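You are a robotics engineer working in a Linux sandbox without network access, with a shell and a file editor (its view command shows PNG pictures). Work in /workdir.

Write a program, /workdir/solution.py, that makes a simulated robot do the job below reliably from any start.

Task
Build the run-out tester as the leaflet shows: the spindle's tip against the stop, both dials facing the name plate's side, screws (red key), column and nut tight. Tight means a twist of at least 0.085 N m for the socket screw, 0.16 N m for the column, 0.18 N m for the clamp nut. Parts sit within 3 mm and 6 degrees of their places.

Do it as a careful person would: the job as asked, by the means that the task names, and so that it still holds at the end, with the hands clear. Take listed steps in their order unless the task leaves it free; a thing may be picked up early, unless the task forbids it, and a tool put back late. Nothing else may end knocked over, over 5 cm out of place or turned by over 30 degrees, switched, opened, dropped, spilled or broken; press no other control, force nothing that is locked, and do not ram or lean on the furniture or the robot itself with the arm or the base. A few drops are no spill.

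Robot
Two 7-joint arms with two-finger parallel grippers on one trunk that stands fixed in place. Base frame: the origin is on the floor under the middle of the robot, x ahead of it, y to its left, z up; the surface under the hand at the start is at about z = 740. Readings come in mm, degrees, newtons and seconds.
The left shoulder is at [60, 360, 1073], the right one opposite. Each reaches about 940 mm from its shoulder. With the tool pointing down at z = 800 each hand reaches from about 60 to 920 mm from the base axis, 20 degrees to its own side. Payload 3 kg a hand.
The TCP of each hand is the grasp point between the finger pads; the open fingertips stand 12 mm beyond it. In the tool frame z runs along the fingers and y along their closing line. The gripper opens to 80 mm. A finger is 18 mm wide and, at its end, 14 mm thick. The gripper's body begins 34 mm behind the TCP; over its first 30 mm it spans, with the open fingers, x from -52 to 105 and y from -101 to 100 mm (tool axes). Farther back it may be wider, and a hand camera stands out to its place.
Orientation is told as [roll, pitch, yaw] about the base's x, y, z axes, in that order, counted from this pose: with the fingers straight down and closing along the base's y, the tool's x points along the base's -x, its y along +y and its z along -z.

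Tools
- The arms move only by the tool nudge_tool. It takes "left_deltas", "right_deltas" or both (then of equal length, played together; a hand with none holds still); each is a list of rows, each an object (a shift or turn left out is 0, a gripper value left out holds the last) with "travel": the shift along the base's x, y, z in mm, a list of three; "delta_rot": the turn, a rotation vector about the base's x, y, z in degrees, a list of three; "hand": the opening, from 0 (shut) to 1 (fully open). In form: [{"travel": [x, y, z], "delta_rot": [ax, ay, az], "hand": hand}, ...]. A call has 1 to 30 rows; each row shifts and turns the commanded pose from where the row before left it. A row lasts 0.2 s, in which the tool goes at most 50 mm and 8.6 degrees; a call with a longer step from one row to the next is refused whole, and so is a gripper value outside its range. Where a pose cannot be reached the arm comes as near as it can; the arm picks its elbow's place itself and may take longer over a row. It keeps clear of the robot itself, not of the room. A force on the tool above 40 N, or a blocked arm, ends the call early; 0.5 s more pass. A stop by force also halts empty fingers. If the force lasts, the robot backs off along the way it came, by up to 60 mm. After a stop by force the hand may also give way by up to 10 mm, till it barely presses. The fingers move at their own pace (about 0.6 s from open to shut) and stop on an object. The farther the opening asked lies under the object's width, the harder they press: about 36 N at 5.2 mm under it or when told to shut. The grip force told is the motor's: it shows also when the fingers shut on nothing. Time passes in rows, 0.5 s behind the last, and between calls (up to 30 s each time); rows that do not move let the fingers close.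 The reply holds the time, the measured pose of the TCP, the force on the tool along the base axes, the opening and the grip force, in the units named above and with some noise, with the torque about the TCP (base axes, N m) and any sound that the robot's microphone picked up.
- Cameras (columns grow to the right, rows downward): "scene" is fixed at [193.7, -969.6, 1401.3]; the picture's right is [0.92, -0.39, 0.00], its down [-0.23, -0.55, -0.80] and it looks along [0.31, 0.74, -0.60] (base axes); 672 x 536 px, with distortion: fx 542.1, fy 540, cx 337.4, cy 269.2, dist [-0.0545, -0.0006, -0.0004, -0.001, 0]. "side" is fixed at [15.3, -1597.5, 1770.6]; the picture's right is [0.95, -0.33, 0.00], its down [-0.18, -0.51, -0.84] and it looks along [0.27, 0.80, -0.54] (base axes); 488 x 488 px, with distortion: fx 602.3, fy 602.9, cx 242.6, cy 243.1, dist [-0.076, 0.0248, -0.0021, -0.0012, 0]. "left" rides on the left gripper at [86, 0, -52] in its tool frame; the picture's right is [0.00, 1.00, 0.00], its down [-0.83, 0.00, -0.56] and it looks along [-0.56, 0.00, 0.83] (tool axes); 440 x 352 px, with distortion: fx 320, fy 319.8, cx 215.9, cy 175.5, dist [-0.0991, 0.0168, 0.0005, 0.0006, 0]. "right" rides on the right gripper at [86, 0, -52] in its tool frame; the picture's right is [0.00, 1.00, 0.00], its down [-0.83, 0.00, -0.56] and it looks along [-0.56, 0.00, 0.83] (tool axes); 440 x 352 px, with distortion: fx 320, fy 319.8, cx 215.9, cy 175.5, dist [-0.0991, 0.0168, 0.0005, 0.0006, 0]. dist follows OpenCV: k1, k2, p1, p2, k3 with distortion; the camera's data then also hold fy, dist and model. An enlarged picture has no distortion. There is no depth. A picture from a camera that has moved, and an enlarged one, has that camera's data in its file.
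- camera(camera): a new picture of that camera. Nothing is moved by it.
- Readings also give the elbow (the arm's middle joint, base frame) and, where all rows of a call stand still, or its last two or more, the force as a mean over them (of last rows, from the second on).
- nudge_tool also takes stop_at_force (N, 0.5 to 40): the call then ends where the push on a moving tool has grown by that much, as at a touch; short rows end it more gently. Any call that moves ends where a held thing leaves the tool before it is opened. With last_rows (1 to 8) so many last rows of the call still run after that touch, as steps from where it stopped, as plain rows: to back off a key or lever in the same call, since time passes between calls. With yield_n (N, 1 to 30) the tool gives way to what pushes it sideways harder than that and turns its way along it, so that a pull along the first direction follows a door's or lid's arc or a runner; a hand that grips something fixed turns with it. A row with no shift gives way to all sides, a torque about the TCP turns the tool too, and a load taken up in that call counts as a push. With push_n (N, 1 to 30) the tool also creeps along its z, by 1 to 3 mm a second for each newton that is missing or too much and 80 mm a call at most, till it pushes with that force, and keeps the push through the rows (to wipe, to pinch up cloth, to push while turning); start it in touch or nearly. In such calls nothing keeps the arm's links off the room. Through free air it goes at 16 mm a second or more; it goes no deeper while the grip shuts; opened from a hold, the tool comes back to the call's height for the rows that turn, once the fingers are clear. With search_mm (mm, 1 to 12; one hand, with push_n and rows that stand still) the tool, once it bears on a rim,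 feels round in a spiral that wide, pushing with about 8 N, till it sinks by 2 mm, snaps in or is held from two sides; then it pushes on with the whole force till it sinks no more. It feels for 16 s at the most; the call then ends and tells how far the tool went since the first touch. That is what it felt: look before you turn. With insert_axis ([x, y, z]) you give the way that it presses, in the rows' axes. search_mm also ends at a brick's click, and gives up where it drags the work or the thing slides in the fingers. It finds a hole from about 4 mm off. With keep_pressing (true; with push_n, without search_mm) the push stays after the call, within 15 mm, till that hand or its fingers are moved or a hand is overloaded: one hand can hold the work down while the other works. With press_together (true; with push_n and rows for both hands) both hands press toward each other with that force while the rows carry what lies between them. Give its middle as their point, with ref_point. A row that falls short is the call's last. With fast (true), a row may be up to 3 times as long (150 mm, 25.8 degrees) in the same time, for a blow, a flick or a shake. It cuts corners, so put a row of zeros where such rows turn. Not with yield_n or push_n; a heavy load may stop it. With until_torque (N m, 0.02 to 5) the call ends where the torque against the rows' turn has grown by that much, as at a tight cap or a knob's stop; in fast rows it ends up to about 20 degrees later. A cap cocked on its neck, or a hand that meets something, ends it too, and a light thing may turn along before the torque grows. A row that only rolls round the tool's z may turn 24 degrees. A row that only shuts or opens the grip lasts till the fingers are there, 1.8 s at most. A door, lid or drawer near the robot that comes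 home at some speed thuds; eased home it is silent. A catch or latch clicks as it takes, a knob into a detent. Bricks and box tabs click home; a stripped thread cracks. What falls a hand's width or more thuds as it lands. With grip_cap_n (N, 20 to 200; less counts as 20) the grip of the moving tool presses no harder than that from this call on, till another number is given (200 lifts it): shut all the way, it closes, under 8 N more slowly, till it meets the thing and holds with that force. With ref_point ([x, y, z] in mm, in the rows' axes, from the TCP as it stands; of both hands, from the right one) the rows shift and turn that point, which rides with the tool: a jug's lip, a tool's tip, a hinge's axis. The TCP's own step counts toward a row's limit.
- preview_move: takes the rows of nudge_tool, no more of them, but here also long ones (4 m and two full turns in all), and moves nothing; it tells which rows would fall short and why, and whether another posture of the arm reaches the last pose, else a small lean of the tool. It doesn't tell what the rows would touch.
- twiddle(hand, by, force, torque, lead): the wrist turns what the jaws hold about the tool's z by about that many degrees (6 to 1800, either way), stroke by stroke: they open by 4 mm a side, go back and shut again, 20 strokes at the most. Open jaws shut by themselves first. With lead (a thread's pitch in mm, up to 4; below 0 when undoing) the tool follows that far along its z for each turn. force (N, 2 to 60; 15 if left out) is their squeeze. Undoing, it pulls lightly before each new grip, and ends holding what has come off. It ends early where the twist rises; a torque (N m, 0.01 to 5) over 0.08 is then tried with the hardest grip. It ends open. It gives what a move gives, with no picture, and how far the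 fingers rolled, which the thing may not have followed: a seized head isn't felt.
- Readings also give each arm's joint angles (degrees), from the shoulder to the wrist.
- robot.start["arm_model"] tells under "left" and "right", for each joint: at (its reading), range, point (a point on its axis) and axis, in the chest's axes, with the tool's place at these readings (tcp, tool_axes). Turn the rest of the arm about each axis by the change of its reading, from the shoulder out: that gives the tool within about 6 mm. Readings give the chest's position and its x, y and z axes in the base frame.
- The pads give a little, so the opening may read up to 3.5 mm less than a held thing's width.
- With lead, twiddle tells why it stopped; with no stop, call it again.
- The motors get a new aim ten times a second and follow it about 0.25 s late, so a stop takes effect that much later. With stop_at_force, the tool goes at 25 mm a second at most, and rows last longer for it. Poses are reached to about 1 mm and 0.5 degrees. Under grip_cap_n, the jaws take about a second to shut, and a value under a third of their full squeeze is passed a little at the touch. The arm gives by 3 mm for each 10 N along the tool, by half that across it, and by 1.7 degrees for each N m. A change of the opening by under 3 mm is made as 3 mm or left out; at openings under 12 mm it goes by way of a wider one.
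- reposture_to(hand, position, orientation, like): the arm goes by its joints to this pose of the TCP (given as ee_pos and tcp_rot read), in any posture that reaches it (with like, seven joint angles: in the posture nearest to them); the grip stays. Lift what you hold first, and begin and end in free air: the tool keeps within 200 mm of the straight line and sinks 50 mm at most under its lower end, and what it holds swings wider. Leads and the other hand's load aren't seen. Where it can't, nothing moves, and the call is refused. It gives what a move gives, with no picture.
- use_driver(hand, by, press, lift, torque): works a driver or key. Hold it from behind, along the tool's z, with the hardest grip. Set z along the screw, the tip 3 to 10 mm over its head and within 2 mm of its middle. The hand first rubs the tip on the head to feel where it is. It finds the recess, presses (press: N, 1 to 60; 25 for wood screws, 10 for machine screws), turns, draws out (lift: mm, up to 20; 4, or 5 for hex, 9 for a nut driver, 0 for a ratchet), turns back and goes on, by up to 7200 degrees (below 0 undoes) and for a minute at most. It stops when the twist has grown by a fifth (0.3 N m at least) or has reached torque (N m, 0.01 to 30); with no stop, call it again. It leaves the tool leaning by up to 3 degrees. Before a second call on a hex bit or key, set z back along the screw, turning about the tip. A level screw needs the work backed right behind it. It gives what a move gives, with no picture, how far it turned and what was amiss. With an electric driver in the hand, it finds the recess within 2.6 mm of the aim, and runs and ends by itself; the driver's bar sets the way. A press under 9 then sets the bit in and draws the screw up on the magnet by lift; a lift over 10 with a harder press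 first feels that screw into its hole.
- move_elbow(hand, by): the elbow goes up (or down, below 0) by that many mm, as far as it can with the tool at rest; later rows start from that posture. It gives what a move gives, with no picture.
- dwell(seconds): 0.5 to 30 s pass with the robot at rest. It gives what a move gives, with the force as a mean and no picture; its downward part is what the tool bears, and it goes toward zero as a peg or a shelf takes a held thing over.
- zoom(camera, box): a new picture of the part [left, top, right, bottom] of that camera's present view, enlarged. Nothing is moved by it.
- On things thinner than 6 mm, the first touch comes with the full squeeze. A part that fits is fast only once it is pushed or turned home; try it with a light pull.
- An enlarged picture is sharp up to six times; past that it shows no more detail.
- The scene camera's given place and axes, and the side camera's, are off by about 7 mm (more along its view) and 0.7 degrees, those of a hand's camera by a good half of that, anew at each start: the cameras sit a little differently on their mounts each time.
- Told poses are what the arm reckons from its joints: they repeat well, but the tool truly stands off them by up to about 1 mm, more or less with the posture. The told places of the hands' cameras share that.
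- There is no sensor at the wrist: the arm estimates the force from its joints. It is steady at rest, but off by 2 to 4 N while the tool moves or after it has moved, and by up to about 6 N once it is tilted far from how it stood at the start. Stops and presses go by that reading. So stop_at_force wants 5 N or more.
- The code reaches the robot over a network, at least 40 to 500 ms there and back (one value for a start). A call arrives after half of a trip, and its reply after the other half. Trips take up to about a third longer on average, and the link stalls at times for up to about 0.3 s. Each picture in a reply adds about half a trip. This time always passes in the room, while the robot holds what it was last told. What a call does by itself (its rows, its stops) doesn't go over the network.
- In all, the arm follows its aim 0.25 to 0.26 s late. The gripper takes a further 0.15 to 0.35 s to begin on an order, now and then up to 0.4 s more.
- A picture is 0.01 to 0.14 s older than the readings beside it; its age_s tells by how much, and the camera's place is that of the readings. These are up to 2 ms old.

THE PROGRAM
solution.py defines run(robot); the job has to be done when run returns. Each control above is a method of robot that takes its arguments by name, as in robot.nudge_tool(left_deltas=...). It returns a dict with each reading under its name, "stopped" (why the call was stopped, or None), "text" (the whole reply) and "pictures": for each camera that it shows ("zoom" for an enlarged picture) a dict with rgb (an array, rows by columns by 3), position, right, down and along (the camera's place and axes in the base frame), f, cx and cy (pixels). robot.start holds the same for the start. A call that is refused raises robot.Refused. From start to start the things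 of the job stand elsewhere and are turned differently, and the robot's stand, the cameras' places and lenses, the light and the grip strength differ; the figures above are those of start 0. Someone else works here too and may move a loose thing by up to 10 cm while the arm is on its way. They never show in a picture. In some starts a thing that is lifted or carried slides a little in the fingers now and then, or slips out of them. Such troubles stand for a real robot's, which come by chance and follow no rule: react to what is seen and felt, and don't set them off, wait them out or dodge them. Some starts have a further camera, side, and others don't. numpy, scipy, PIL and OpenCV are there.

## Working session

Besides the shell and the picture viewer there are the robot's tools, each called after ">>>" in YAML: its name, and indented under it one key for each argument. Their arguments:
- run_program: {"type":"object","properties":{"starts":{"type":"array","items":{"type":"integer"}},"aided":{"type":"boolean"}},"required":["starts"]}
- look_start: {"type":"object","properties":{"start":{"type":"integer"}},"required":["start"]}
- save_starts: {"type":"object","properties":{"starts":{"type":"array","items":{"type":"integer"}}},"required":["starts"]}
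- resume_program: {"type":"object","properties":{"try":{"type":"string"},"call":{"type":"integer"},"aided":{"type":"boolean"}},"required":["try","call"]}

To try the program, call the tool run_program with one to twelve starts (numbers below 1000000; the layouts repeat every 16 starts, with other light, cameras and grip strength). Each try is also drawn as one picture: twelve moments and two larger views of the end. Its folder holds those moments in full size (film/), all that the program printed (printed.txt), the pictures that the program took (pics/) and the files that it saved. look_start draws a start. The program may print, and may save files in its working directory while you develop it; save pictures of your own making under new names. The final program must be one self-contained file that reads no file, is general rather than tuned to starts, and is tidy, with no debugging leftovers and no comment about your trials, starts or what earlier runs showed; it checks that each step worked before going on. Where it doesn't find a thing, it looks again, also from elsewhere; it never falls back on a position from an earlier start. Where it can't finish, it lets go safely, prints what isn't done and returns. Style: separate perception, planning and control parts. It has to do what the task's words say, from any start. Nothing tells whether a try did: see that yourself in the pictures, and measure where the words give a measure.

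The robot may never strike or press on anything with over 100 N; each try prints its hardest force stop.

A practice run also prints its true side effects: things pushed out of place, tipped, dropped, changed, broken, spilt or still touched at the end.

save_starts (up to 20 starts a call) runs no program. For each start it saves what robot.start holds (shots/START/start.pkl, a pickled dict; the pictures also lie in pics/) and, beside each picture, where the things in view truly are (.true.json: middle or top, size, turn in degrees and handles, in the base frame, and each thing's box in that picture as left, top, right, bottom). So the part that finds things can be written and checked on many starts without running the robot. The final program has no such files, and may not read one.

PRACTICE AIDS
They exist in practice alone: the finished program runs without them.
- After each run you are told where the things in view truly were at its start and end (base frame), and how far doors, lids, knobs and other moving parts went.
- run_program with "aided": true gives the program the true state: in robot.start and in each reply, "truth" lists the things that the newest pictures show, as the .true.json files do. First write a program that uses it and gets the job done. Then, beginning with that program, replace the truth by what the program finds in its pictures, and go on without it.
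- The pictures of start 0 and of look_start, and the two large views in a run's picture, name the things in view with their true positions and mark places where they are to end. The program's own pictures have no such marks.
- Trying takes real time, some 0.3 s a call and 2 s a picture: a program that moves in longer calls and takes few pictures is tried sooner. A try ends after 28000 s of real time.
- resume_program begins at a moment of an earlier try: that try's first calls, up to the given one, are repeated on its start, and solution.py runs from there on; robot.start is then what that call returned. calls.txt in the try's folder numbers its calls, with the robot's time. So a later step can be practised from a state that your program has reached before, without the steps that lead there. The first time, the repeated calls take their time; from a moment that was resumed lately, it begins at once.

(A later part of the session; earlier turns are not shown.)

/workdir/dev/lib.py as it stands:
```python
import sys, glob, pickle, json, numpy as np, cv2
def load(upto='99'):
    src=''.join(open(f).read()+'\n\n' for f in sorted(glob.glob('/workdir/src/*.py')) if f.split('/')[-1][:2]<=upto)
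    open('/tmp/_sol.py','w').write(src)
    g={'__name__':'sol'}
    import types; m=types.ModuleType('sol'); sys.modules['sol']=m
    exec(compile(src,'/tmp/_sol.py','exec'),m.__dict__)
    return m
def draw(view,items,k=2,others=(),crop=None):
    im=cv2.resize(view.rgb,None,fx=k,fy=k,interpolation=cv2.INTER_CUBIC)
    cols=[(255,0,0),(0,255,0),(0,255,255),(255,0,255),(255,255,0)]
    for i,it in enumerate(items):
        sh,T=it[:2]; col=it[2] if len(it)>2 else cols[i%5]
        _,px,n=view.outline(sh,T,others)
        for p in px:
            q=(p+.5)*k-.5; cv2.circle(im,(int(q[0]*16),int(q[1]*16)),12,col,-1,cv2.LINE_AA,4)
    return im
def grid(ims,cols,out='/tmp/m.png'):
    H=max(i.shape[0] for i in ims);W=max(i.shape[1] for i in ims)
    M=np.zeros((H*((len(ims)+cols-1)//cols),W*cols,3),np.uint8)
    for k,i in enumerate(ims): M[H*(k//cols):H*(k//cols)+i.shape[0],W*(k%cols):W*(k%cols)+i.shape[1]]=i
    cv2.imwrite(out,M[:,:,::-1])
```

```bash
cd /workdir; cat dev/measure.py | head -130; cat dev/mont.py; ls start0/pics; cat shots/0/pics/*scene.true.json | head -60
```

```text
import sys; sys.path.insert(0,'dev'); from lib import *
S=load(); from sol import *
S.SKIN_STEP=200
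log=pickle.load(open('runs/004_start0/log.pkl','rb'))
def base(d):
    s=Shape(3).box((-d['hx'],d['hx']),(-d['hy'],d['hy']),(-d['h'],0)).box((-104,104),(-79,79),(-22,-d['h']))
    for x in (d['vx0'],d['vx1']): s.loop(rectangle((x-d['pw'],x+d['pw']),(d['py0'],d['py1']),0)); 
    s.spacing=1
    for x in (d['vx0'],d['vx1']): s.circle((x,d['sy'],0),0.001) if 0 else None
    s.circle(np.array((d['cx'],d['cy'],0)),d['cr']).circle(np.array((d['cx'],d['ry'],0)),d['rr']).circle(np.array((d['ex'],d['ey'],0)),d['rr'])
    return s
def pocket(d):
    s=Shape(1).box((-1,1),(-1,1),(-50,-49))
    for x in (-51,37): s.circle(np.array((x+d['dx'],d['sy'],-d['dep'])),d['r'])
    return s
def arm(d):
    o=[(-d['w'],d['b'],0),(d['w'],d['b'],0),(d['w'],-d['t0'],0),(36,-d['t0'],0),(36,-d['t1'],0),(-36,-d['t1'],0),(-36,-d['t0'],0),(-d['w'],-d['t0'],0)]
    s=Shape(2).prism(o,Z*12,[(0,1,2,7),(3,4,5,6)]); s.spacing=1
    s.circle(Z*12,d['r0']).circle(np.array((0,-d['ry'],12)),d['r1'])
    for x in(-1,1): s.circle(np.array((x*d['dx'],-d['dy'],12)),d['r2'])
    return s
def sleeve(d): return Shape(1.5).turned((d['r'],0,d['h'],.6,.6)).circle(Z*d['h'],d['b'])
def dial(d):
    s=Shape(1.2).turned((d['r'],-9,d['bz'],.7,0),(21,d['bz'],9,0,.4),axis=-Y).circle(-Y*9,d['fr'],Y)
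    return s.turned((d['kr'],19.5,d['k'],0,.5),(d['cr'],-d['c'],-19,.4,0),(4,-d['s'],-d['c'],.8,0),(d['pr'],-d['p'],-d['s'],1,0),centre=(0,d['off'],0))
def column(d): return Shape(1.2).turned((d['r0'],-d['l0'],0,1,0),(d['cr'],0,d['c'],.7,.7),(d['br'],d['c'],d['b'],0,1),(d['r1'],d['b'],d['t'],0,1))
def nut(d): return Shape(1.2).turned((d['r'],d['z0'],20,.7,.7)).circle(Z*20,d['b'])
def vee(d):
    a,f,t,v,w=d['a'],d['f'],d['t'],d['v'],d['w']
    o=[(-7,a,0),(-7,a,34),(-7,w,34),(-7,0,v),(-7,-w,34),(-7,-a,34),(-7,-a,t),(-7,-f,t),(-7,-f,0),(-7,0,0),(-7,-a,0)]
    s=Shape(1.2).prism(o[:9],X*14,[(0,1,2,3),(0,3,4,5,6),(0,6,7,8)]); return s.circle(np.array((0,-d['hy'],t)),d['hr'])
def screw(d): return Shape(.7).turned((d['r'],0,d['l'],.8,0),(d['hr'],d['l'],d['t'],.3,.5))
def key(d):
    s=Shape(2).turned((d['r'],0,d['z0'],0,0)); a,b,c,e=d['x'],d['y'],d['z0'],d['z1']
    return s.box((-a,a),(-b,b),(c,e))
def stop(d): return Shape(1.2).turned((d['r'],d['z0'],52,0,.8))
def rod(d): return Shape(1.5).turned((d['r'],22,100,0,1))
def spindle(d): return Shape(1.5).turned((d['r'],0,d['l'],1,0),(d['R'],d['l'],d['t'],.5,1))
def gboard(d):
    s=Shape(5).box((-135,135),(-155,155),(-10,0)).box((-d['rx'],d['rx']),(d['ry0'],d['ry1']),(0,d['rh'])).box((d['bx0'],d['bx1']),(d['by0'],d['by1']),(0,d['bh']))
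    for x in (d['a0'],d['a1']): s.box((x-4,x+4),(d['ay0'],d['ay1']),(0,10))
    s.spacing=2
    s.turned((d['p0r'],0,d['p0h'],0,0),centre=(d['p0x'],d['p0y'],0)).turned((3.5,0,d['p1h'],0,0),centre=(d['p1x'],d['p1y'],0)).turned((3.5,0,d['p1h'],0,0),centre=(d['p2x'],d['p2y'],0))
    for x in (d['h0'],d['h1']): s.circle(np.array((x,(d['ry0']+d['ry1'])/2,d['rh'])),4.5)
    return s.circle(np.array(((d['bx0']+d['bx1'])/2,(d['by0']+d['by1'])/2,d['bh'])),5.4)
def vboard(d):
    s=Shape(4).box((-135,135),(-155,155),(-10,0)).box((d['rx0'],d['rx1']),(d['ry0'],d['ry1']),(0,d['rh'])).box((d['bx0'],d['bx1']),(d['by0'],d['by1']),(0,d['bh']))
    s.spacing=2
    for x in (d['a0'],d['a1']):
        for y0,y1 in ((d['ay']-d['ao'],d['ay']-d['ai']),(d['ay']+d['ai'],d['ay']+d['ao'])): s.box((x-4,x+4),(y0,y1),(0,d['ah']))
    for x in (d['h0'],d['h1']): s.circle(np.array((x,(d['ry0']+d['ry1'])/2,d['rh'])),3.3)
    return s
def P(c,R,off): return pose(c,R)@pose(-np.array(off,float))
def ax(h,el): return frame(turn(Z,h)@[np.cos(np.radians(el)),0,np.sin(np.radians(el))],Z)
rz=lambda a:turn(Z,a)
O={
'base':(base,dict(hx=100,hy=75,h=15,vx0=-51,vx1=37,pw=7.4,py0=-59,py1=-6,cx=-7,cy=50,cr=5.2,ry=15,rr=4.3,ex=-73,ey=-20),[P((395,-119,762),rz(90),0*Z)],range(0,5)),
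'arm':(arm,dict(w=16,b=16,t0=60,t1=80,r0=9.5,ry=34,r1=4.6,dx=23,dy=70,r2=4.4),[P((325,-364,766),rz(-179),(0,-32,6))],[5,6,7,8,32,33,34,35]),
'sleeve':(sleeve,dict(r=14,h=50,b=9.6),[P((442,-300,775),rz(0),25*Z)],[12,13,14,15,19]),
'dial':(dial,dict(r=20,bz=6,fr=19,kr=3,k=27,cr=6,c=26,s=47,pr=2,p=69,off=0),[P((480,-353,759),np.c_[rz(11)@-X,-Z,rz(11)@-Y]@np.diag([-1,1,-1]),-21*Z),P((413,-548,759),frame(rz(-137)@-Y,rz(-137)@X),-21*Z)],range(16,24)),
'column':(column,dict(r0=5,l0=12,cr=14,c=12,br=9,b=73,r1=4,t=94),[P((363,-467,762),ax(-123,-5),41*Z)],[24,25,26,27,31]),
'nut':(nut,dict(r=16,z0=5,b=4.5),[P((296,-497,760),rz(0),10*Z)],[28,29,30,31]),
'gboard':(gboard,dict(rx=111,ry0=97,ry1=125,rh=46,bx0=50,bx1=110,by0=2,by1=38,bh=20,a0=-85,a1=-20,ay0=-136,ay1=-52,p0r=8,p0h=12,p0x=0,p0y=20,p1h=6,p1x=-70,p1y=20,p2x=80,p2y=-92,h0=-70,h1=0),[P((418,-417,750),rz(-89),0*Z)],list(range(32,36))+list(range(16,28))+[5,6,7,8]),
'vee':(vee,dict(a=14,f=39,t=10,v=26,w=8,hy=30,hr=3.3),[P((272,173,767),rz(28),(0,-12.5,17))],range(36,40)),
'screw':(screw,dict(r=2.9,l=16,hr=5,t=22),[P((375,236,754),ax(12,9),11*Z),P((382,200,754),ax(176,9),11*Z)],range(40,44)),
'key':(key,dict(r=2.6,x=32,y=7,z0=97,z1=111),[P((322,78,750),rz(-95),0*Z)],range(44,48)),
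'stop':(stop,dict(r=6,z0=16),[P((441,128,756),rz(0),0*Z)],[48,49,50,51,55]),
'rod':(rod,dict(r=4),[P((436,68,750),rz(0),0*Z)],range(48,52)),
'spindle':(spindle,dict(r=4,l=114,R=6,t=140),[P((528,146,770),ax(-95,0),70*Z)],[49,51,52,53,54,55]),
'vboard':(vboard,dict(rx0=-110,rx1=110,ry0=13,ry1=41,rh=22,bx0=62,bx1=112,by0=-102,by1=-74,bh=50,a0=-50,a1=36,ay=112,ao=17,ai=6,ah=25,h0=-86,h1=-34.5),[P((416,159,750),rz(-95),0*Z)],range(44,60)),
}
# dial frames: face toward -y, top toward +z
def dialR(top,face): top=unit(top); return np.c_[np.cross(-np.array(face),top),-np.array(face),top]
O['dial'][2][:]=[P((480,-353,759),dialR(rz(101)@X,Z),-21*Z),P((413,-548,759),dialR(rz(133)@X,-Z),-21*Z)]
mount={'left':np.eye(4),'right':np.eye(4)}
V=[View(l[3]) for l in log]
def step(names,reach_mm,dims,mnt,pw=.05):
    idx={};n=0
    for h in mount: idx[h]=n;n+=6
    for k in names:
        idx[k]=n; n+=6*len(O[k][2])+len(O[k][1])
    H=np.zeros((n,n));g=np.zeros(n); sc={}
    for k in names:
        fn,d,Ts,vs=O[k]; sh=fn(d); pert={a:fn({**d,a:d[a]+1e-4}) for a in d} if dims else {}
        sc[k]=[]
        for j,T in enumerate(Ts):
            for i in vs:
                v=V[i];h=log[i][1]; v.place(mount[h]); s=v.scale(T[:3,3]); reach=max(2,reach_mm*s)
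                m=Matches(v,sh,T,reach)
                if m.count<10: continue
                r,w=m.residuals(T,max(1,reach/2)); sc[k].append(w.mean()); about=apply(T,sh.centre)
                J=np.zeros((m.count,n)); J[:,idx[k]+6*j:idx[k]+6*j+6]=m.jacobian(T,about)
                if mnt:
                    Jc=-m.jacobian(T,v.eye); R=v.T[:3,:3]; J[:,idx[h]:idx[h]+6]=np.hstack([Jc[:,:3]@R,Jc[:,3:]@R])
                eye=apply(inverse(T),v.eye); e0=sh.edges(eye)[0]; ii=cKDTree(e0).query(m.local)[1]
                for q,a in enumerate(pert):
                    e1=pert[a].edges(eye)[0]
                    if len(e1)==len(e0): J[:,idx[k]+6*len(Ts)+q]=np.sum((v.project(apply(T,e1[ii]))-v.project(apply(T,e0[ii])))*m.normals,1)/1e-4
                w=w/max(1,s/2)**2
                H+=J.T@(J*w[:,None]); g+=J.T@(w*r)
    D=np.ones(n)*.5
    for k in names:
        for j in range(len(O[k][2])): D[idx[k]+6*j+3:idx[k]+6*j+6]=200
    x=np.linalg.solve(H+np.diag(D),g)
    for h in mount:
        s=x[idx[h]:idx[h]+6]; mount[h]=mount[h]@pose(s[:3],cv2.Rodrigues(s[3:])[0])
    for k in names:
        fn,d,Ts,vs=O[k]; c=fn(d).centre
        for j in range(len(Ts)): Ts[j]=twisted(Ts[j],x[idx[k]+6*j:idx[k]+6*j+6],apply(Ts[j],c))
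        for q,a in enumerate(d): d[a]+=x[idx[k]+6*len(Ts)+q]
    return {k:round(np.mean(v),2) for k,v in sc.items()}
for r in (9,8,7,6,5,4,3,3,2,2): print(r,step(['base','arm','gboard','vboard','vee','key','stop','spindle'],r,False,True))
for h in mount: print(h,mount[h][:3,3].round(2),rotvec(mount[h][:3,:3]).round(2))
for r in (4,3,3,2,2,1.5): step(list(O),r,False,False)
for r in (3,3,2,2,1.5,1.5,1,1,1,.7,.7): sc=step(list(O),r,True,True)
print(sc)
for h in mount: print(h,mount[h][:3,3].round(2),rotvec(mount[h][:3,:3]).round(2))
for k,(fn,d,Ts,vs) in O.items():
    print(k,{a:round(float(b),2) for a,b in d.items()},[(apply(T,fn(d).centre).round(1).tolist(),T[:3,2].round(3).tolist()) for T in Ts])
ims=[]
for i in (4,1,7,14,18,22,26,29,33,38,42,46,51,54,57,58):
    V[i].place(mount[log[i][1]]); ims.append(draw(V[i],[(fn(d),T) for fn,d,Ts,vs in O.values() if i in vs for T in Ts],1))
grid(ims,4)
pickle.dump(mount,open('dev/mount0.pkl','wb'))
import sys, glob
from PIL import Image, ImageDraw
def mont(files,out,cols=4,rot=False,w=None,label=True):
    ims=[Image.open(f).convert('RGB') for f in files]
    if rot: ims=[i.rotate(180) for i in ims]
    if w: ims=[i.resize((w,int(i.height*w/i.width)),Image.LANCZOS) for i in ims]
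    W=max(i.width for i in ims);H=max(i.height for i in ims)
    rows=(len(ims)+cols-1)//cols
    M=Image.new('RGB',(W*cols,H*rows))
    for k,i in enumerate(ims):
        if label: ImageDraw.Draw(i).text((3,3),files[k].split('/')[-1],fill=(255,255,0))
        M.paste(i,((k%cols)*W,(k//cols)*H))
    M.save(out)
if __name__=='__main__':
    import argparse
    p=argparse.ArgumentParser();p.add_argument('out');p.add_argument('files',nargs='+');p.add_argument('-c',type=int,default=4);p.add_argument('-r',action='store_true');p.add_argument('-w',type=int)
    a=p.parse_args();mont(a.files,a.out,a.c,a.r,a.w)
000_left.json
000_left.png
000_right.json
000_right.png
000_scene.json
000_scene.png
000_side.json
000_side.png
{"time_s": 0.0, "things": [{"name": "tester base", "centre": [395.0, -119.0, 751.0], "size": [208.0, 158.0, 22.0], "yaw": 90.0, "tilt": 0, "foot_top_z": [740.0, 762.0], "box": [210, 236, 316, 320]}, {"name": "vee block", "centre": [475.0, 267.0, 767.0], "size": [14.0, 53.0, 34.0], "yaw": -101.0, "tilt": 0, "foot_top_z": [750.0, 784.0], "box": [243, 170, 257, 185]}, {"name": "vee block", "centre": [272.0, 173.0, 767.0], "size": [14.0, 53.0, 34.0], "yaw": 28.0, "tilt": 0, "foot_top_z": [750.0, 784.0], "box": [161, 200, 182, 222]}, {"name": "end stop", "centre": [441.0, 128.0, 782.0], "size": [12.0, 12.0, 52.0], "yaw": -95.0, "tilt": 0, "foot_top_z": [756.0, 808.0], "box": [243, 189, 249, 206]}, {"name": "guide rod", "centre": [436.0, 68.0, 800.0], "size": [8.0, 8.0, 100.0], "yaw": -95.0, "tilt": 0, "foot_top_z": [750.0, 850.0], "box": [247, 185, 254, 217]}, {"name": "test spindle", "centre": [528.0, 146.0, 770.0], "size": [12.0, 12.0, 140.0], "yaw": 172.0, "tilt": 90, "foot_top_z": [764.0, 776.0], "box": [273, 180, 289, 210]}, {"name": "height sleeve", "centre": [442.0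, -300.0, 775.0], "size": [28.0, 28.0, 50.0], "yaw": 127.0, "tilt": 0, "foot_top_z": [750.0, 800.0], "box": [306, 298, 322, 329]}, {"name": "gauge arm", "centre": [325.0, -364.0, 766.0], "size": [72.0, 96.0, 12.0], "yaw": -179.0, "tilt": 0, "foot_top_z": [760.0, 772.0], "box": [231, 333, 281, 387]}, {"name": "thrust washer", "centre": [258.0, -363.0, 752.0], "size": [28.0, 28.0, 8.0], "yaw": 160.0, "tilt": 42, "foot_top_z": [738.0, 767.0], "box": [213, 369, 229, 387]}, {"name": "dial indicator", "centre": [480.0, -353.0, 759.0], "size": [42.0, 18.0, 96.0], "yaw": 11.0, "tilt": 90, "foot_top_z": [750.0, 768.0], "box": [328, 315, 363, 350]}, {"name": "dial indicator", "centre": [413.0, -548.0, 759.0], "size": [42.0, 18.0, 96.0], "yaw": -137.0, "tilt": 90, "foot_top_z": [750.0, 768.0], "box": [328, 413, 392, 445]}, {"name": "socket screw", "centre": [375.0, 236.0, 754.0], "size": [10.0, 10.0, 22.0], "yaw": 131.0, "tilt": 81, "foot_top_z": [746.0, 762.0], "box": [206, 191, 215, 198]}, {"name": "socket screw", "centre": [382.0, 200.0, 754.0], "size": [10.0, 10.0, 22.0], "yaw": 50.0, "tilt": 81, "foot_top_z": [746.0, 762.0], "box": [211, 199, 221, 203]}, {"name": "column", "centre": [363.0, -467.0, 762.0], "size": [28.0, 28.0, 106.0], "yaw": 143.0, "tilt": 95, "foot_top_z": [737.0, 786.0], "box": [296, 371, 321, 433]}, {"name": "clamp nut", "centre": [296.0, -497.0, 760.0], "size": [32.0, 32.0, 20.0], "yaw": 92.0, "tilt": 0, "foot_top_z": [750.0, 770.0], "box": [257, 419, 281, 443]}, {"name": "run-out tester leaflet", "centre": [775.0, -421.0, 873.0], "size": [420.0, 193.0, 265.0], "yaw": -81.0, "tilt": 0, "foot_top_z": [740.0, 1005.0], "box": [398, 138, 681, 422]}]}
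```

View /workdir/start0/pics/000_scene.png

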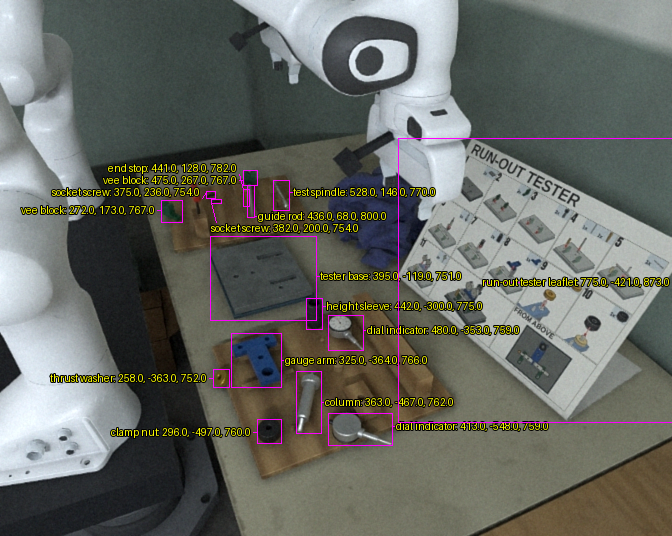

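```bash
cd /workdir; cat > /tmp/a.py <<'E'
import sys; sys.path.insert(0,'dev'); from lib import *
d=pickle.load(open('runs/007_start18/log.pkl','rb'))
print([(l['tag'],l['side']) for l in d['log']])
grid([l['pic']['rgb'] for l in d['log'][:12]],4)
log=pickle.load(open('runs/004_start0/log.pkl','rb'))
grid([log[i][3]['rgb'] for i in (4,1,7,14,18,22,26,29,33,38,42,46,51,54,57,10)],4,'/tmp/m2.png')
E
python /tmp/a.py
```

```text
[('high', 'left'), ('high', 'right'), ('top', 'left'), ('top', 'right'), ('s1', 'left'), ('s1', 'right'), ('s2', 'left'), ('s2', 'right'), ('Br0', 'right'), ('Br1', 'right'), ('Br2', 'right'), ('Bl0', 'left'), ('Bl1', 'left'), ('Bl2', 'left')]
```

View /tmp/m.png

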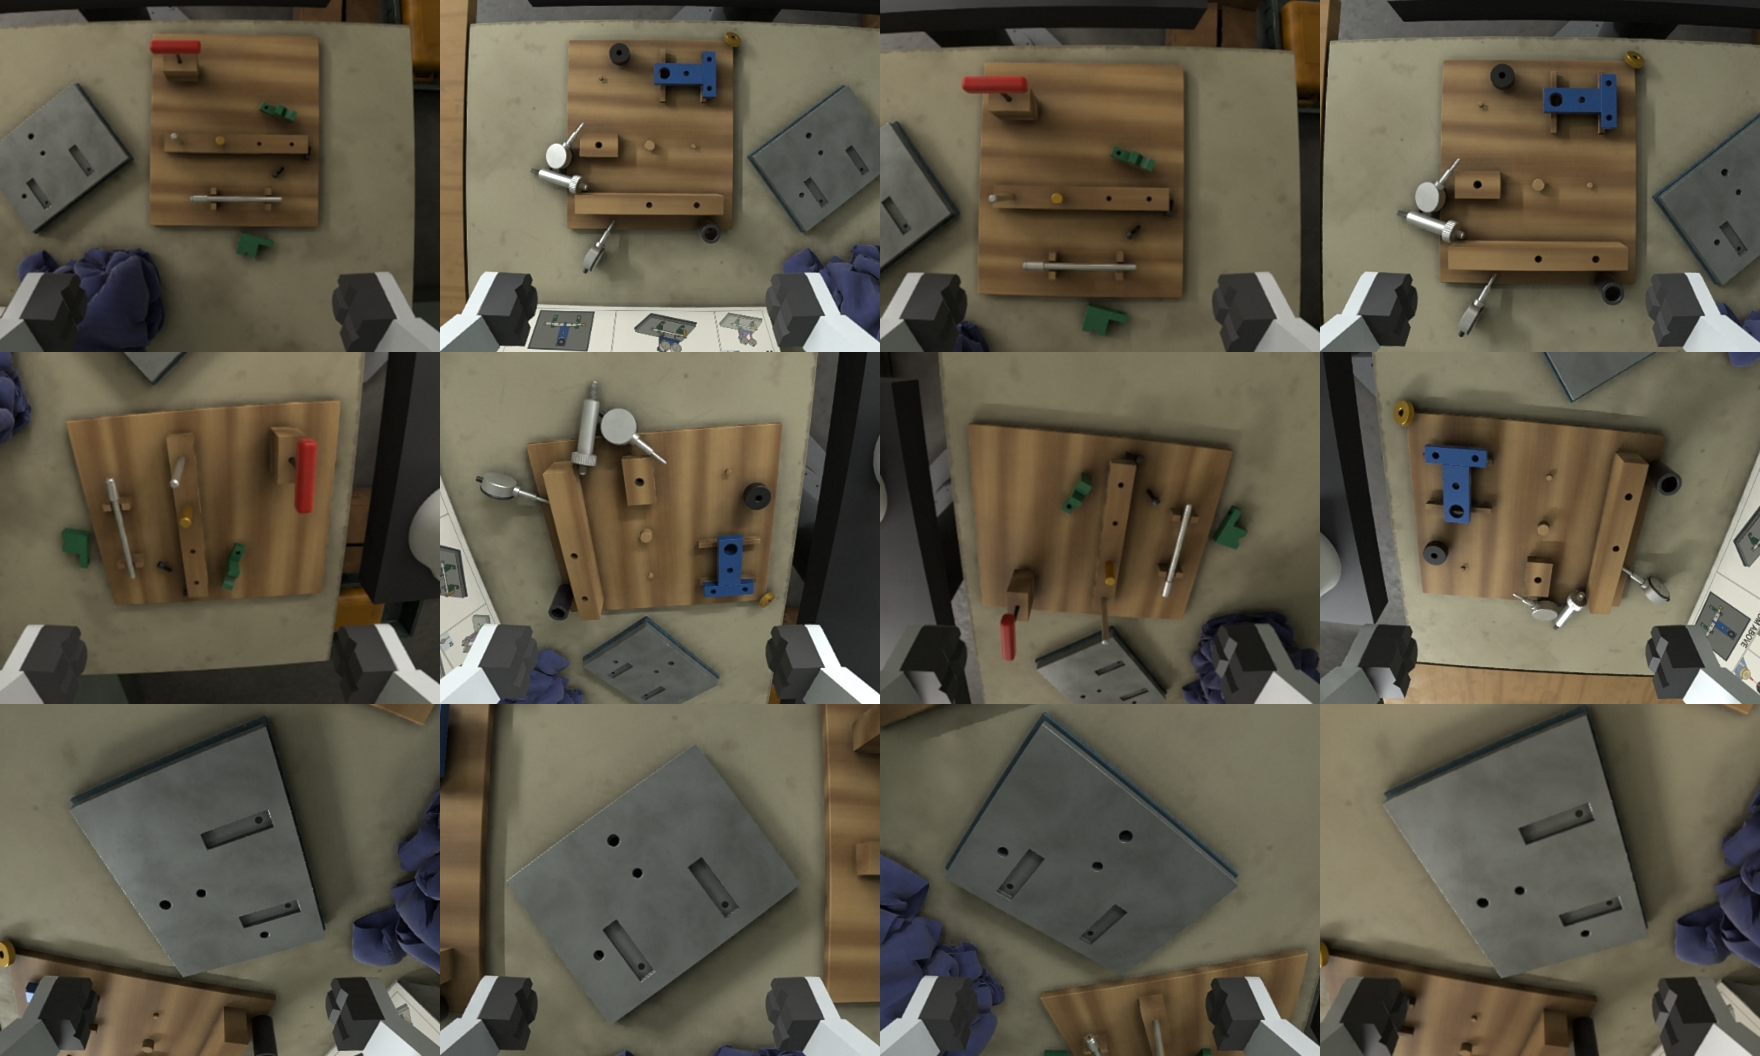

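View /tmp/m2.png

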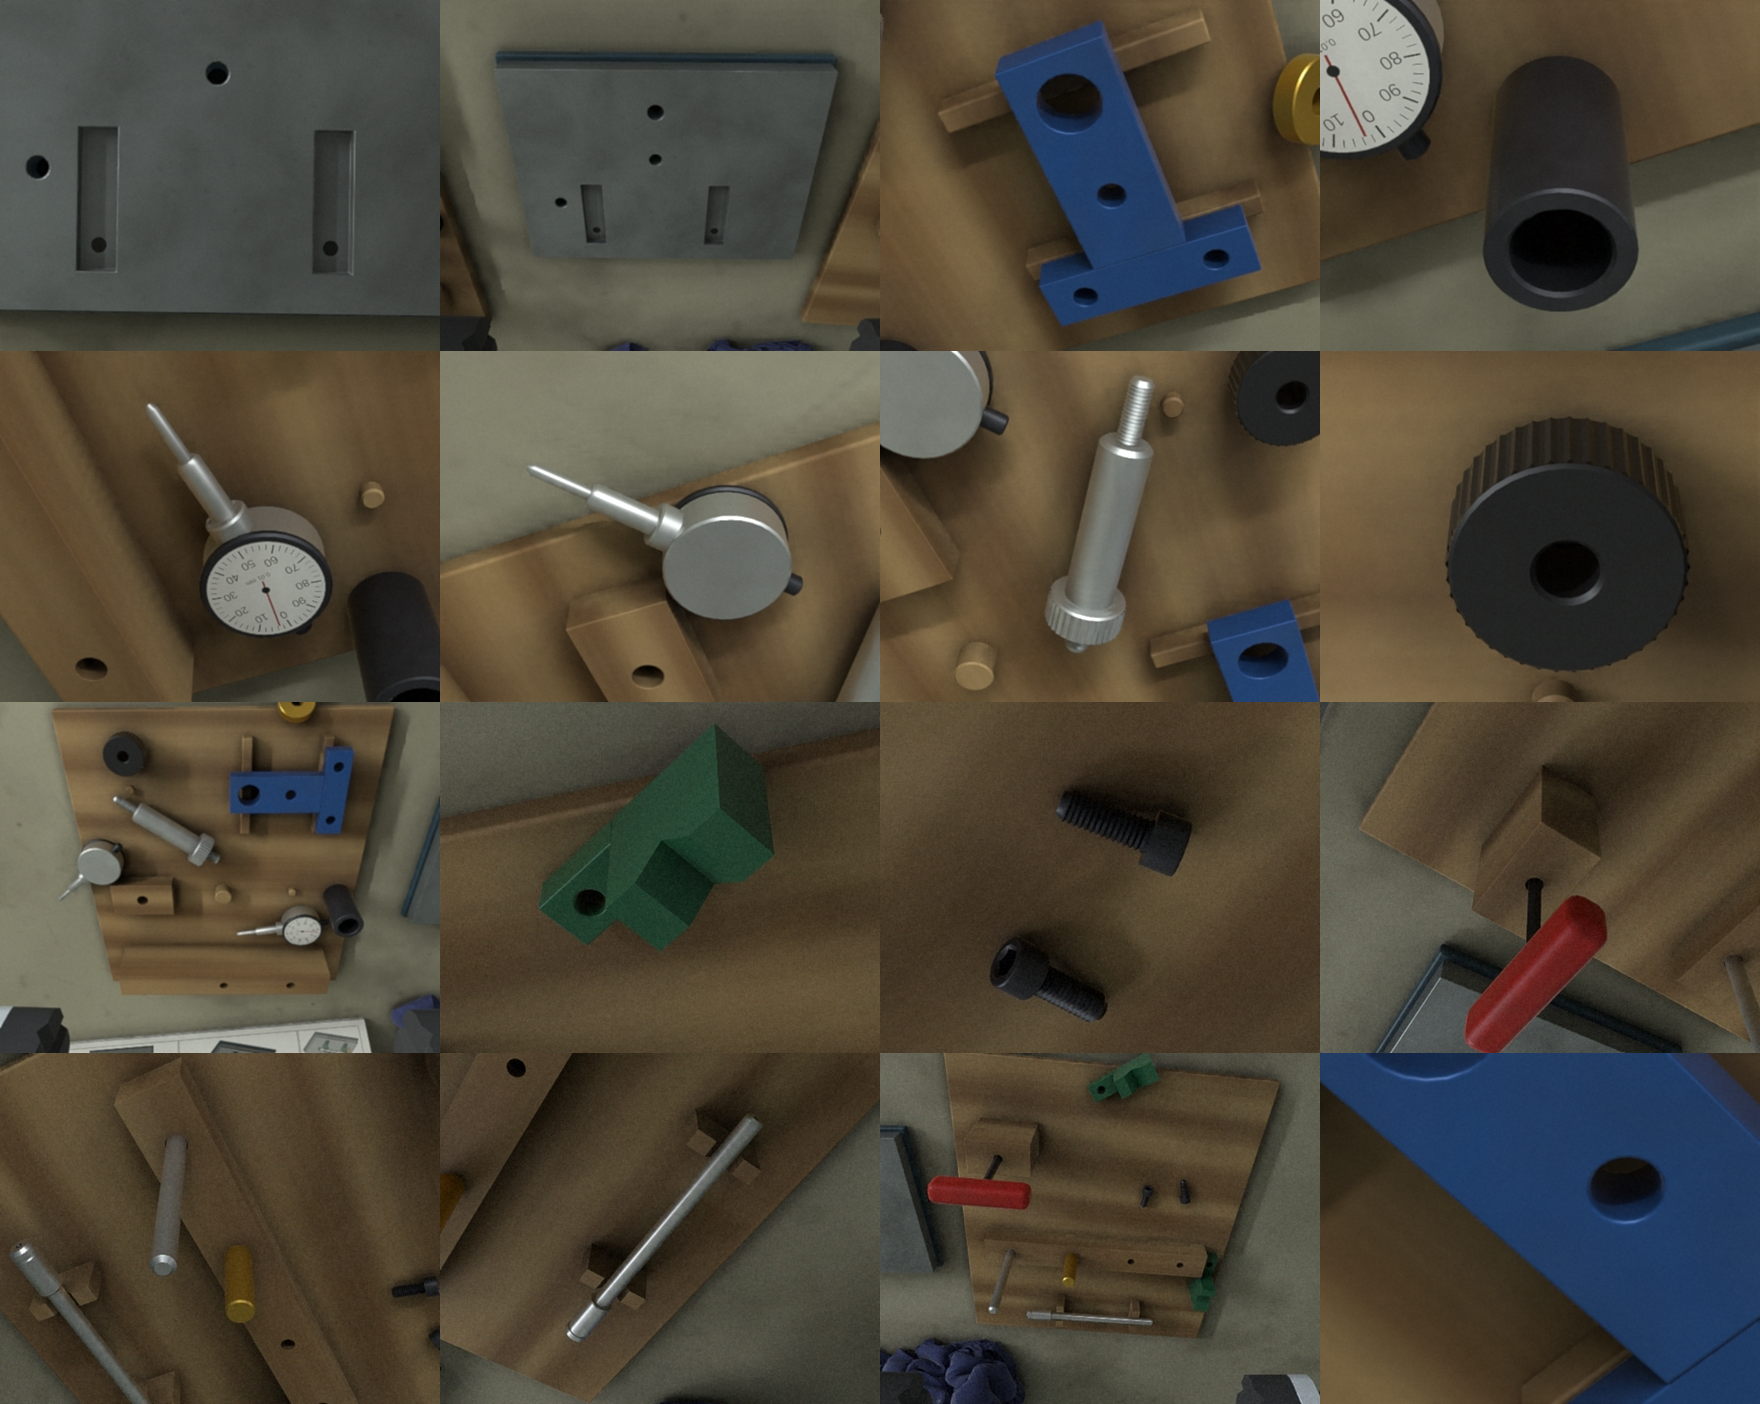

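```bash
cd /workdir; cat >> dev/lib.py <<'E'
def survey(n):
    f=glob.glob(f'/workdir/runs/00[78]_start{16+n}/log.pkl')[0]
    return pickle.load(open(f,'rb'))
def truth(n):
    out=[]
    for f in sorted(glob.glob(f'/workdir/shots/{n%16}/pics/*.true.json')):
        for t in json.load(open(f))['things']:
            if not any(t['name']==o['name'] and t['centre']==o['centre'] for o in out): out.append(t)
    return out
E
cat > /tmp/a.py <<'E'
import sys; sys.path.insert(0,'dev'); from lib import *
D=[survey(n) for n in range(16)]
grid([d['log'][3]['pic']['rgb'] for d in D],4)
grid([d['log'][2]['pic']['rgb'] for d in D],4,'/tmp/m2.png')
E
python /tmp/a.py
```

```text
(no output)
```

View /tmp/m.png

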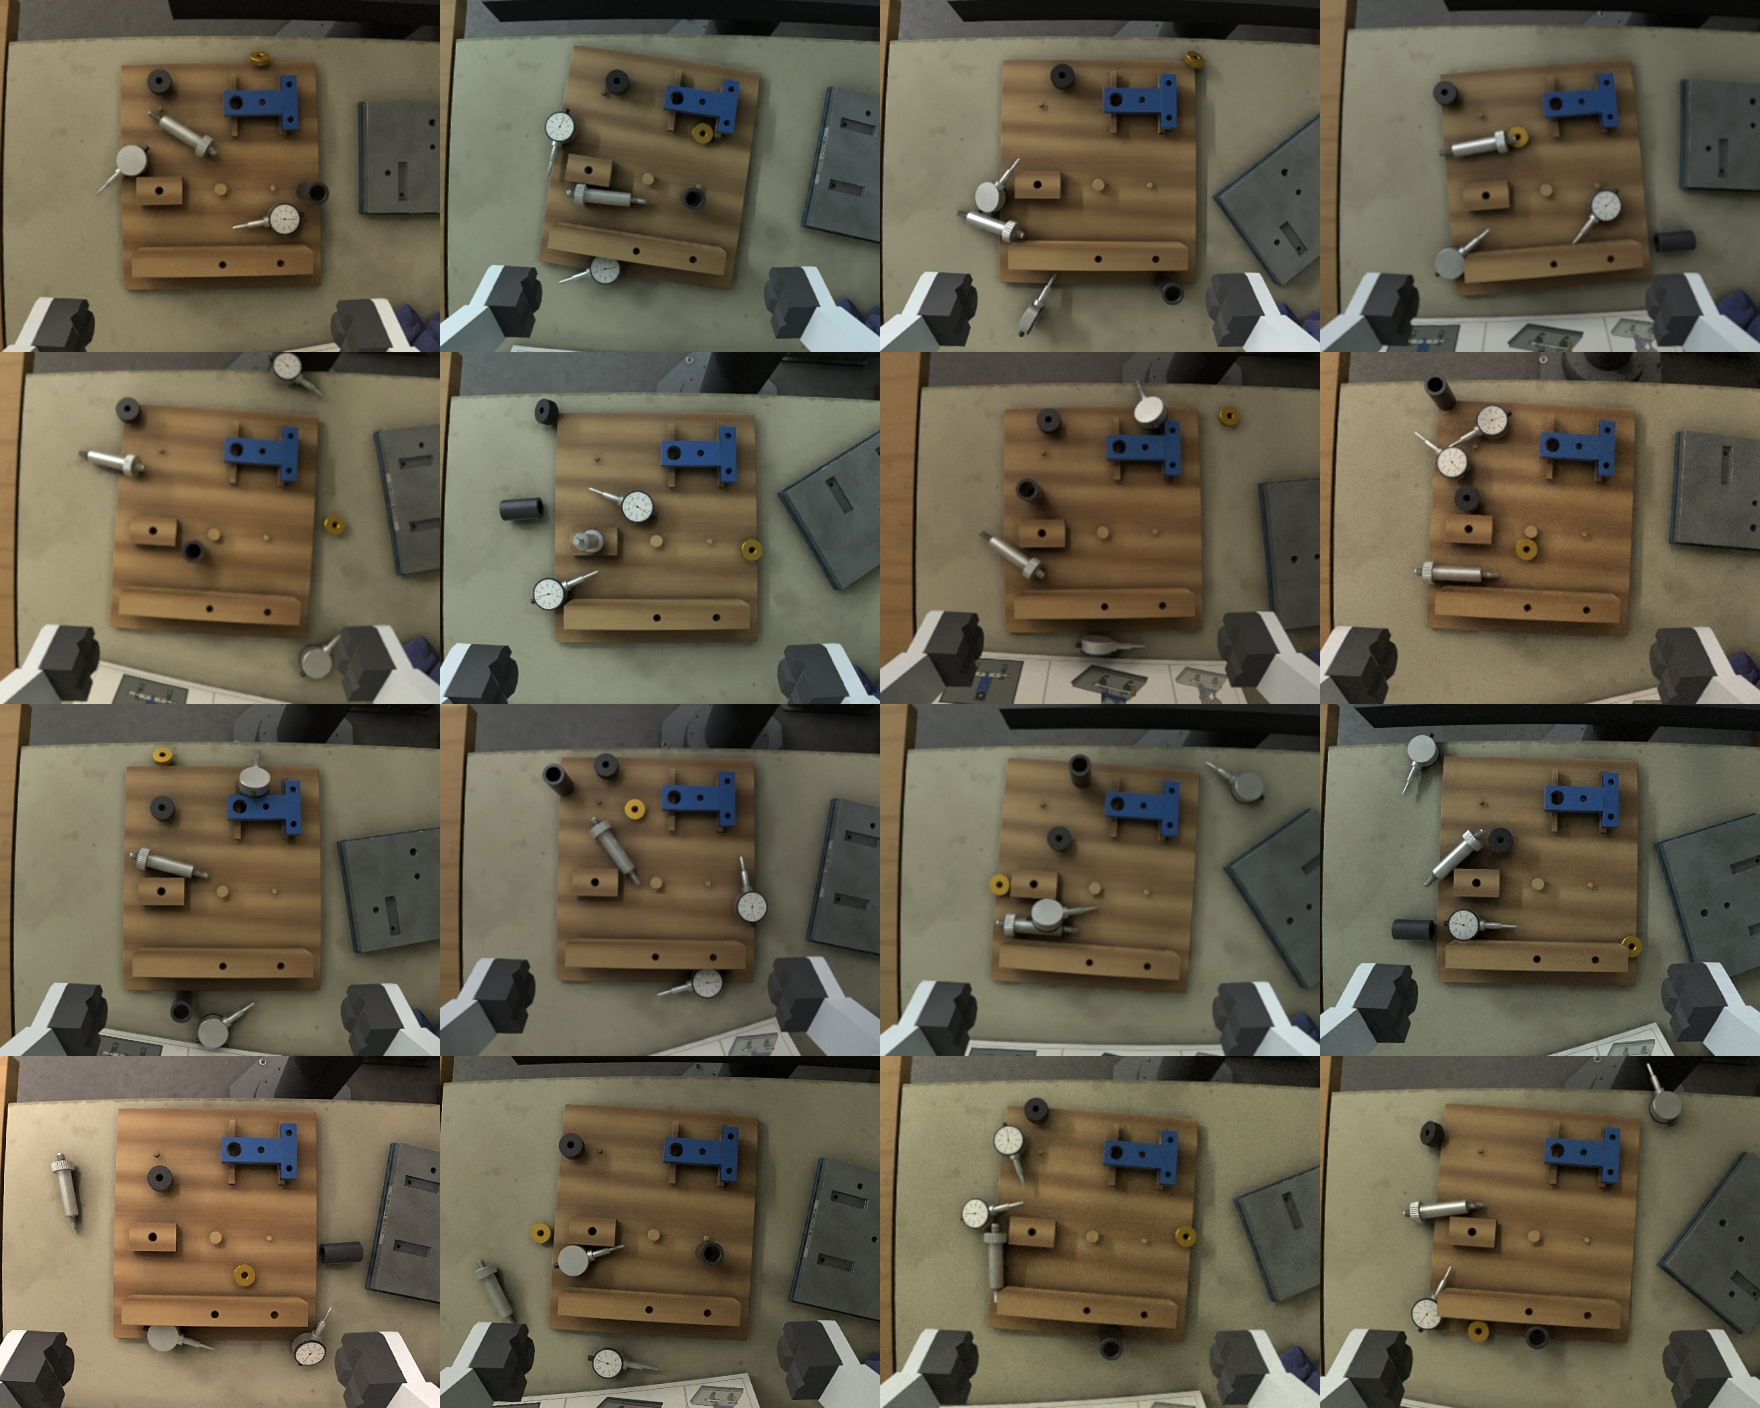

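View /tmp/m2.png

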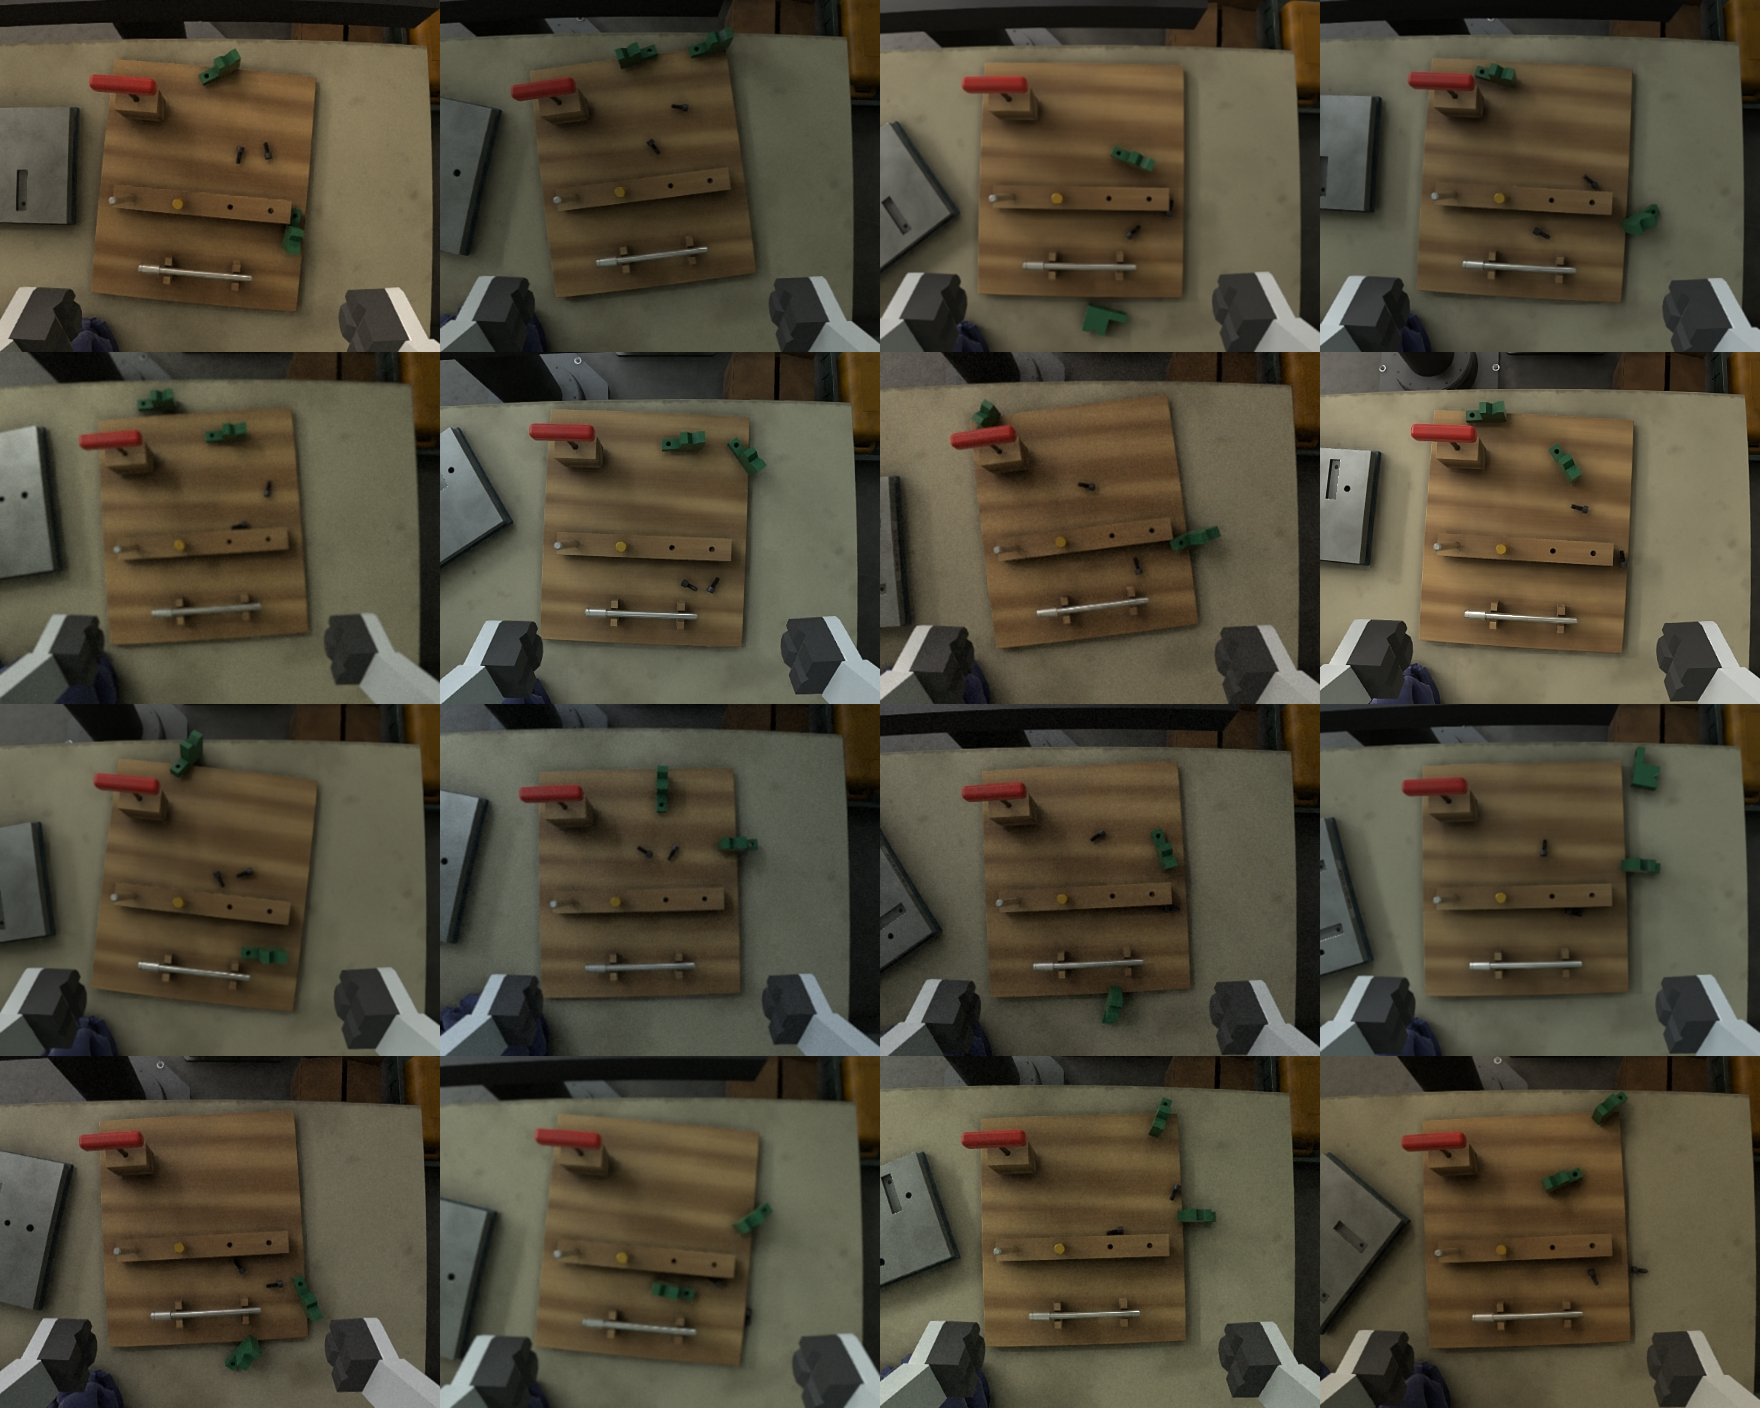

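```bash
cd /workdir; cat > /tmp/a.py <<'E'
import sys; sys.path.insert(0,'dev'); from lib import *
for n in range(16):
    T=truth(n); d=survey(n)
    names=set(t['name'] for t in T+d['truth'])
    s=f'{n:2d} '
    for nm in ('tester base','gauge arm','guide rod','run-out tester leaflet'):
        t=next((t for t in T+d['truth'] if t['name']==nm),None)
        s+=f"{nm[:6]} {[int(c) for c in t['centre'][:2]]} {int(t['yaw'])} | " if t else f'{nm[:6]} - | '
    known={'tester base','gauge arm','guide rod','run-out tester leaflet','vee block','end stop','test spindle','height sleeve','thrust washer','dial indicator','socket screw','column','clamp nut'}
    s+=str([(t['name'],[int(c) for c in t['centre']],[int(c) for c in t['size']]) for t in {(t['name']):t for t in T+d['truth'] if t['name'] not in known and 'key' not in t['name']}.values()])
    print(s)
E
python /tmp/a.py; ls runs/002_start0/pics runs/003_start0/pics | head -40
```

```text
 0 tester [395, -119] 90 | gauge  [325, -364] -179 | guide  [436, 68] -95 | run-ou [775, -421] -81 | [('gauge board', [418, -417, 768], [270, 310, 56])]
 1 tester [414, 79] -13 | gauge  [330, -166] 172 | guide  [450, 293] -83 | run-ou - | []
runs/002_start0/pics:
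000_left.json
000_left.png
000_right.json
000_right.png
000_scene.json
000_scene.png
000_side.json
000_side.png
001_zoom.json
001_zoom.png
002_zoom.json
002_zoom.png
003_zoom.json
003_zoom.png
004_zoom.json
004_zoom.png
005_zoom.json
005_zoom.png
006_zoom.json
006_zoom.png
007_zoom.json
007_zoom.png
008_zoom.json
008_zoom.png
009_zoom.json
009_zoom.png
010_zoom.json
010_zoom.png
011_zoom.json
011_zoom.png
012_zoom.json
012_zoom.png

runs/003_start0/pics:
000_left.json
000_left.png
000_right.json
000_right.png
000_scene.jsonTraceback (most recent call last):
  File "/tmp/a.py", line 10, in <module>
    s+=str([(t['name'],[int(c) for c in t['centre']],[int(c) for c in t['size']]) for t in {(t['name']):t for t in T+d['truth'] if t['name'] not in known and 'key' not in t['name']}.values()])
                                                                      ~^^^^^^^^
KeyError: 'size'
```

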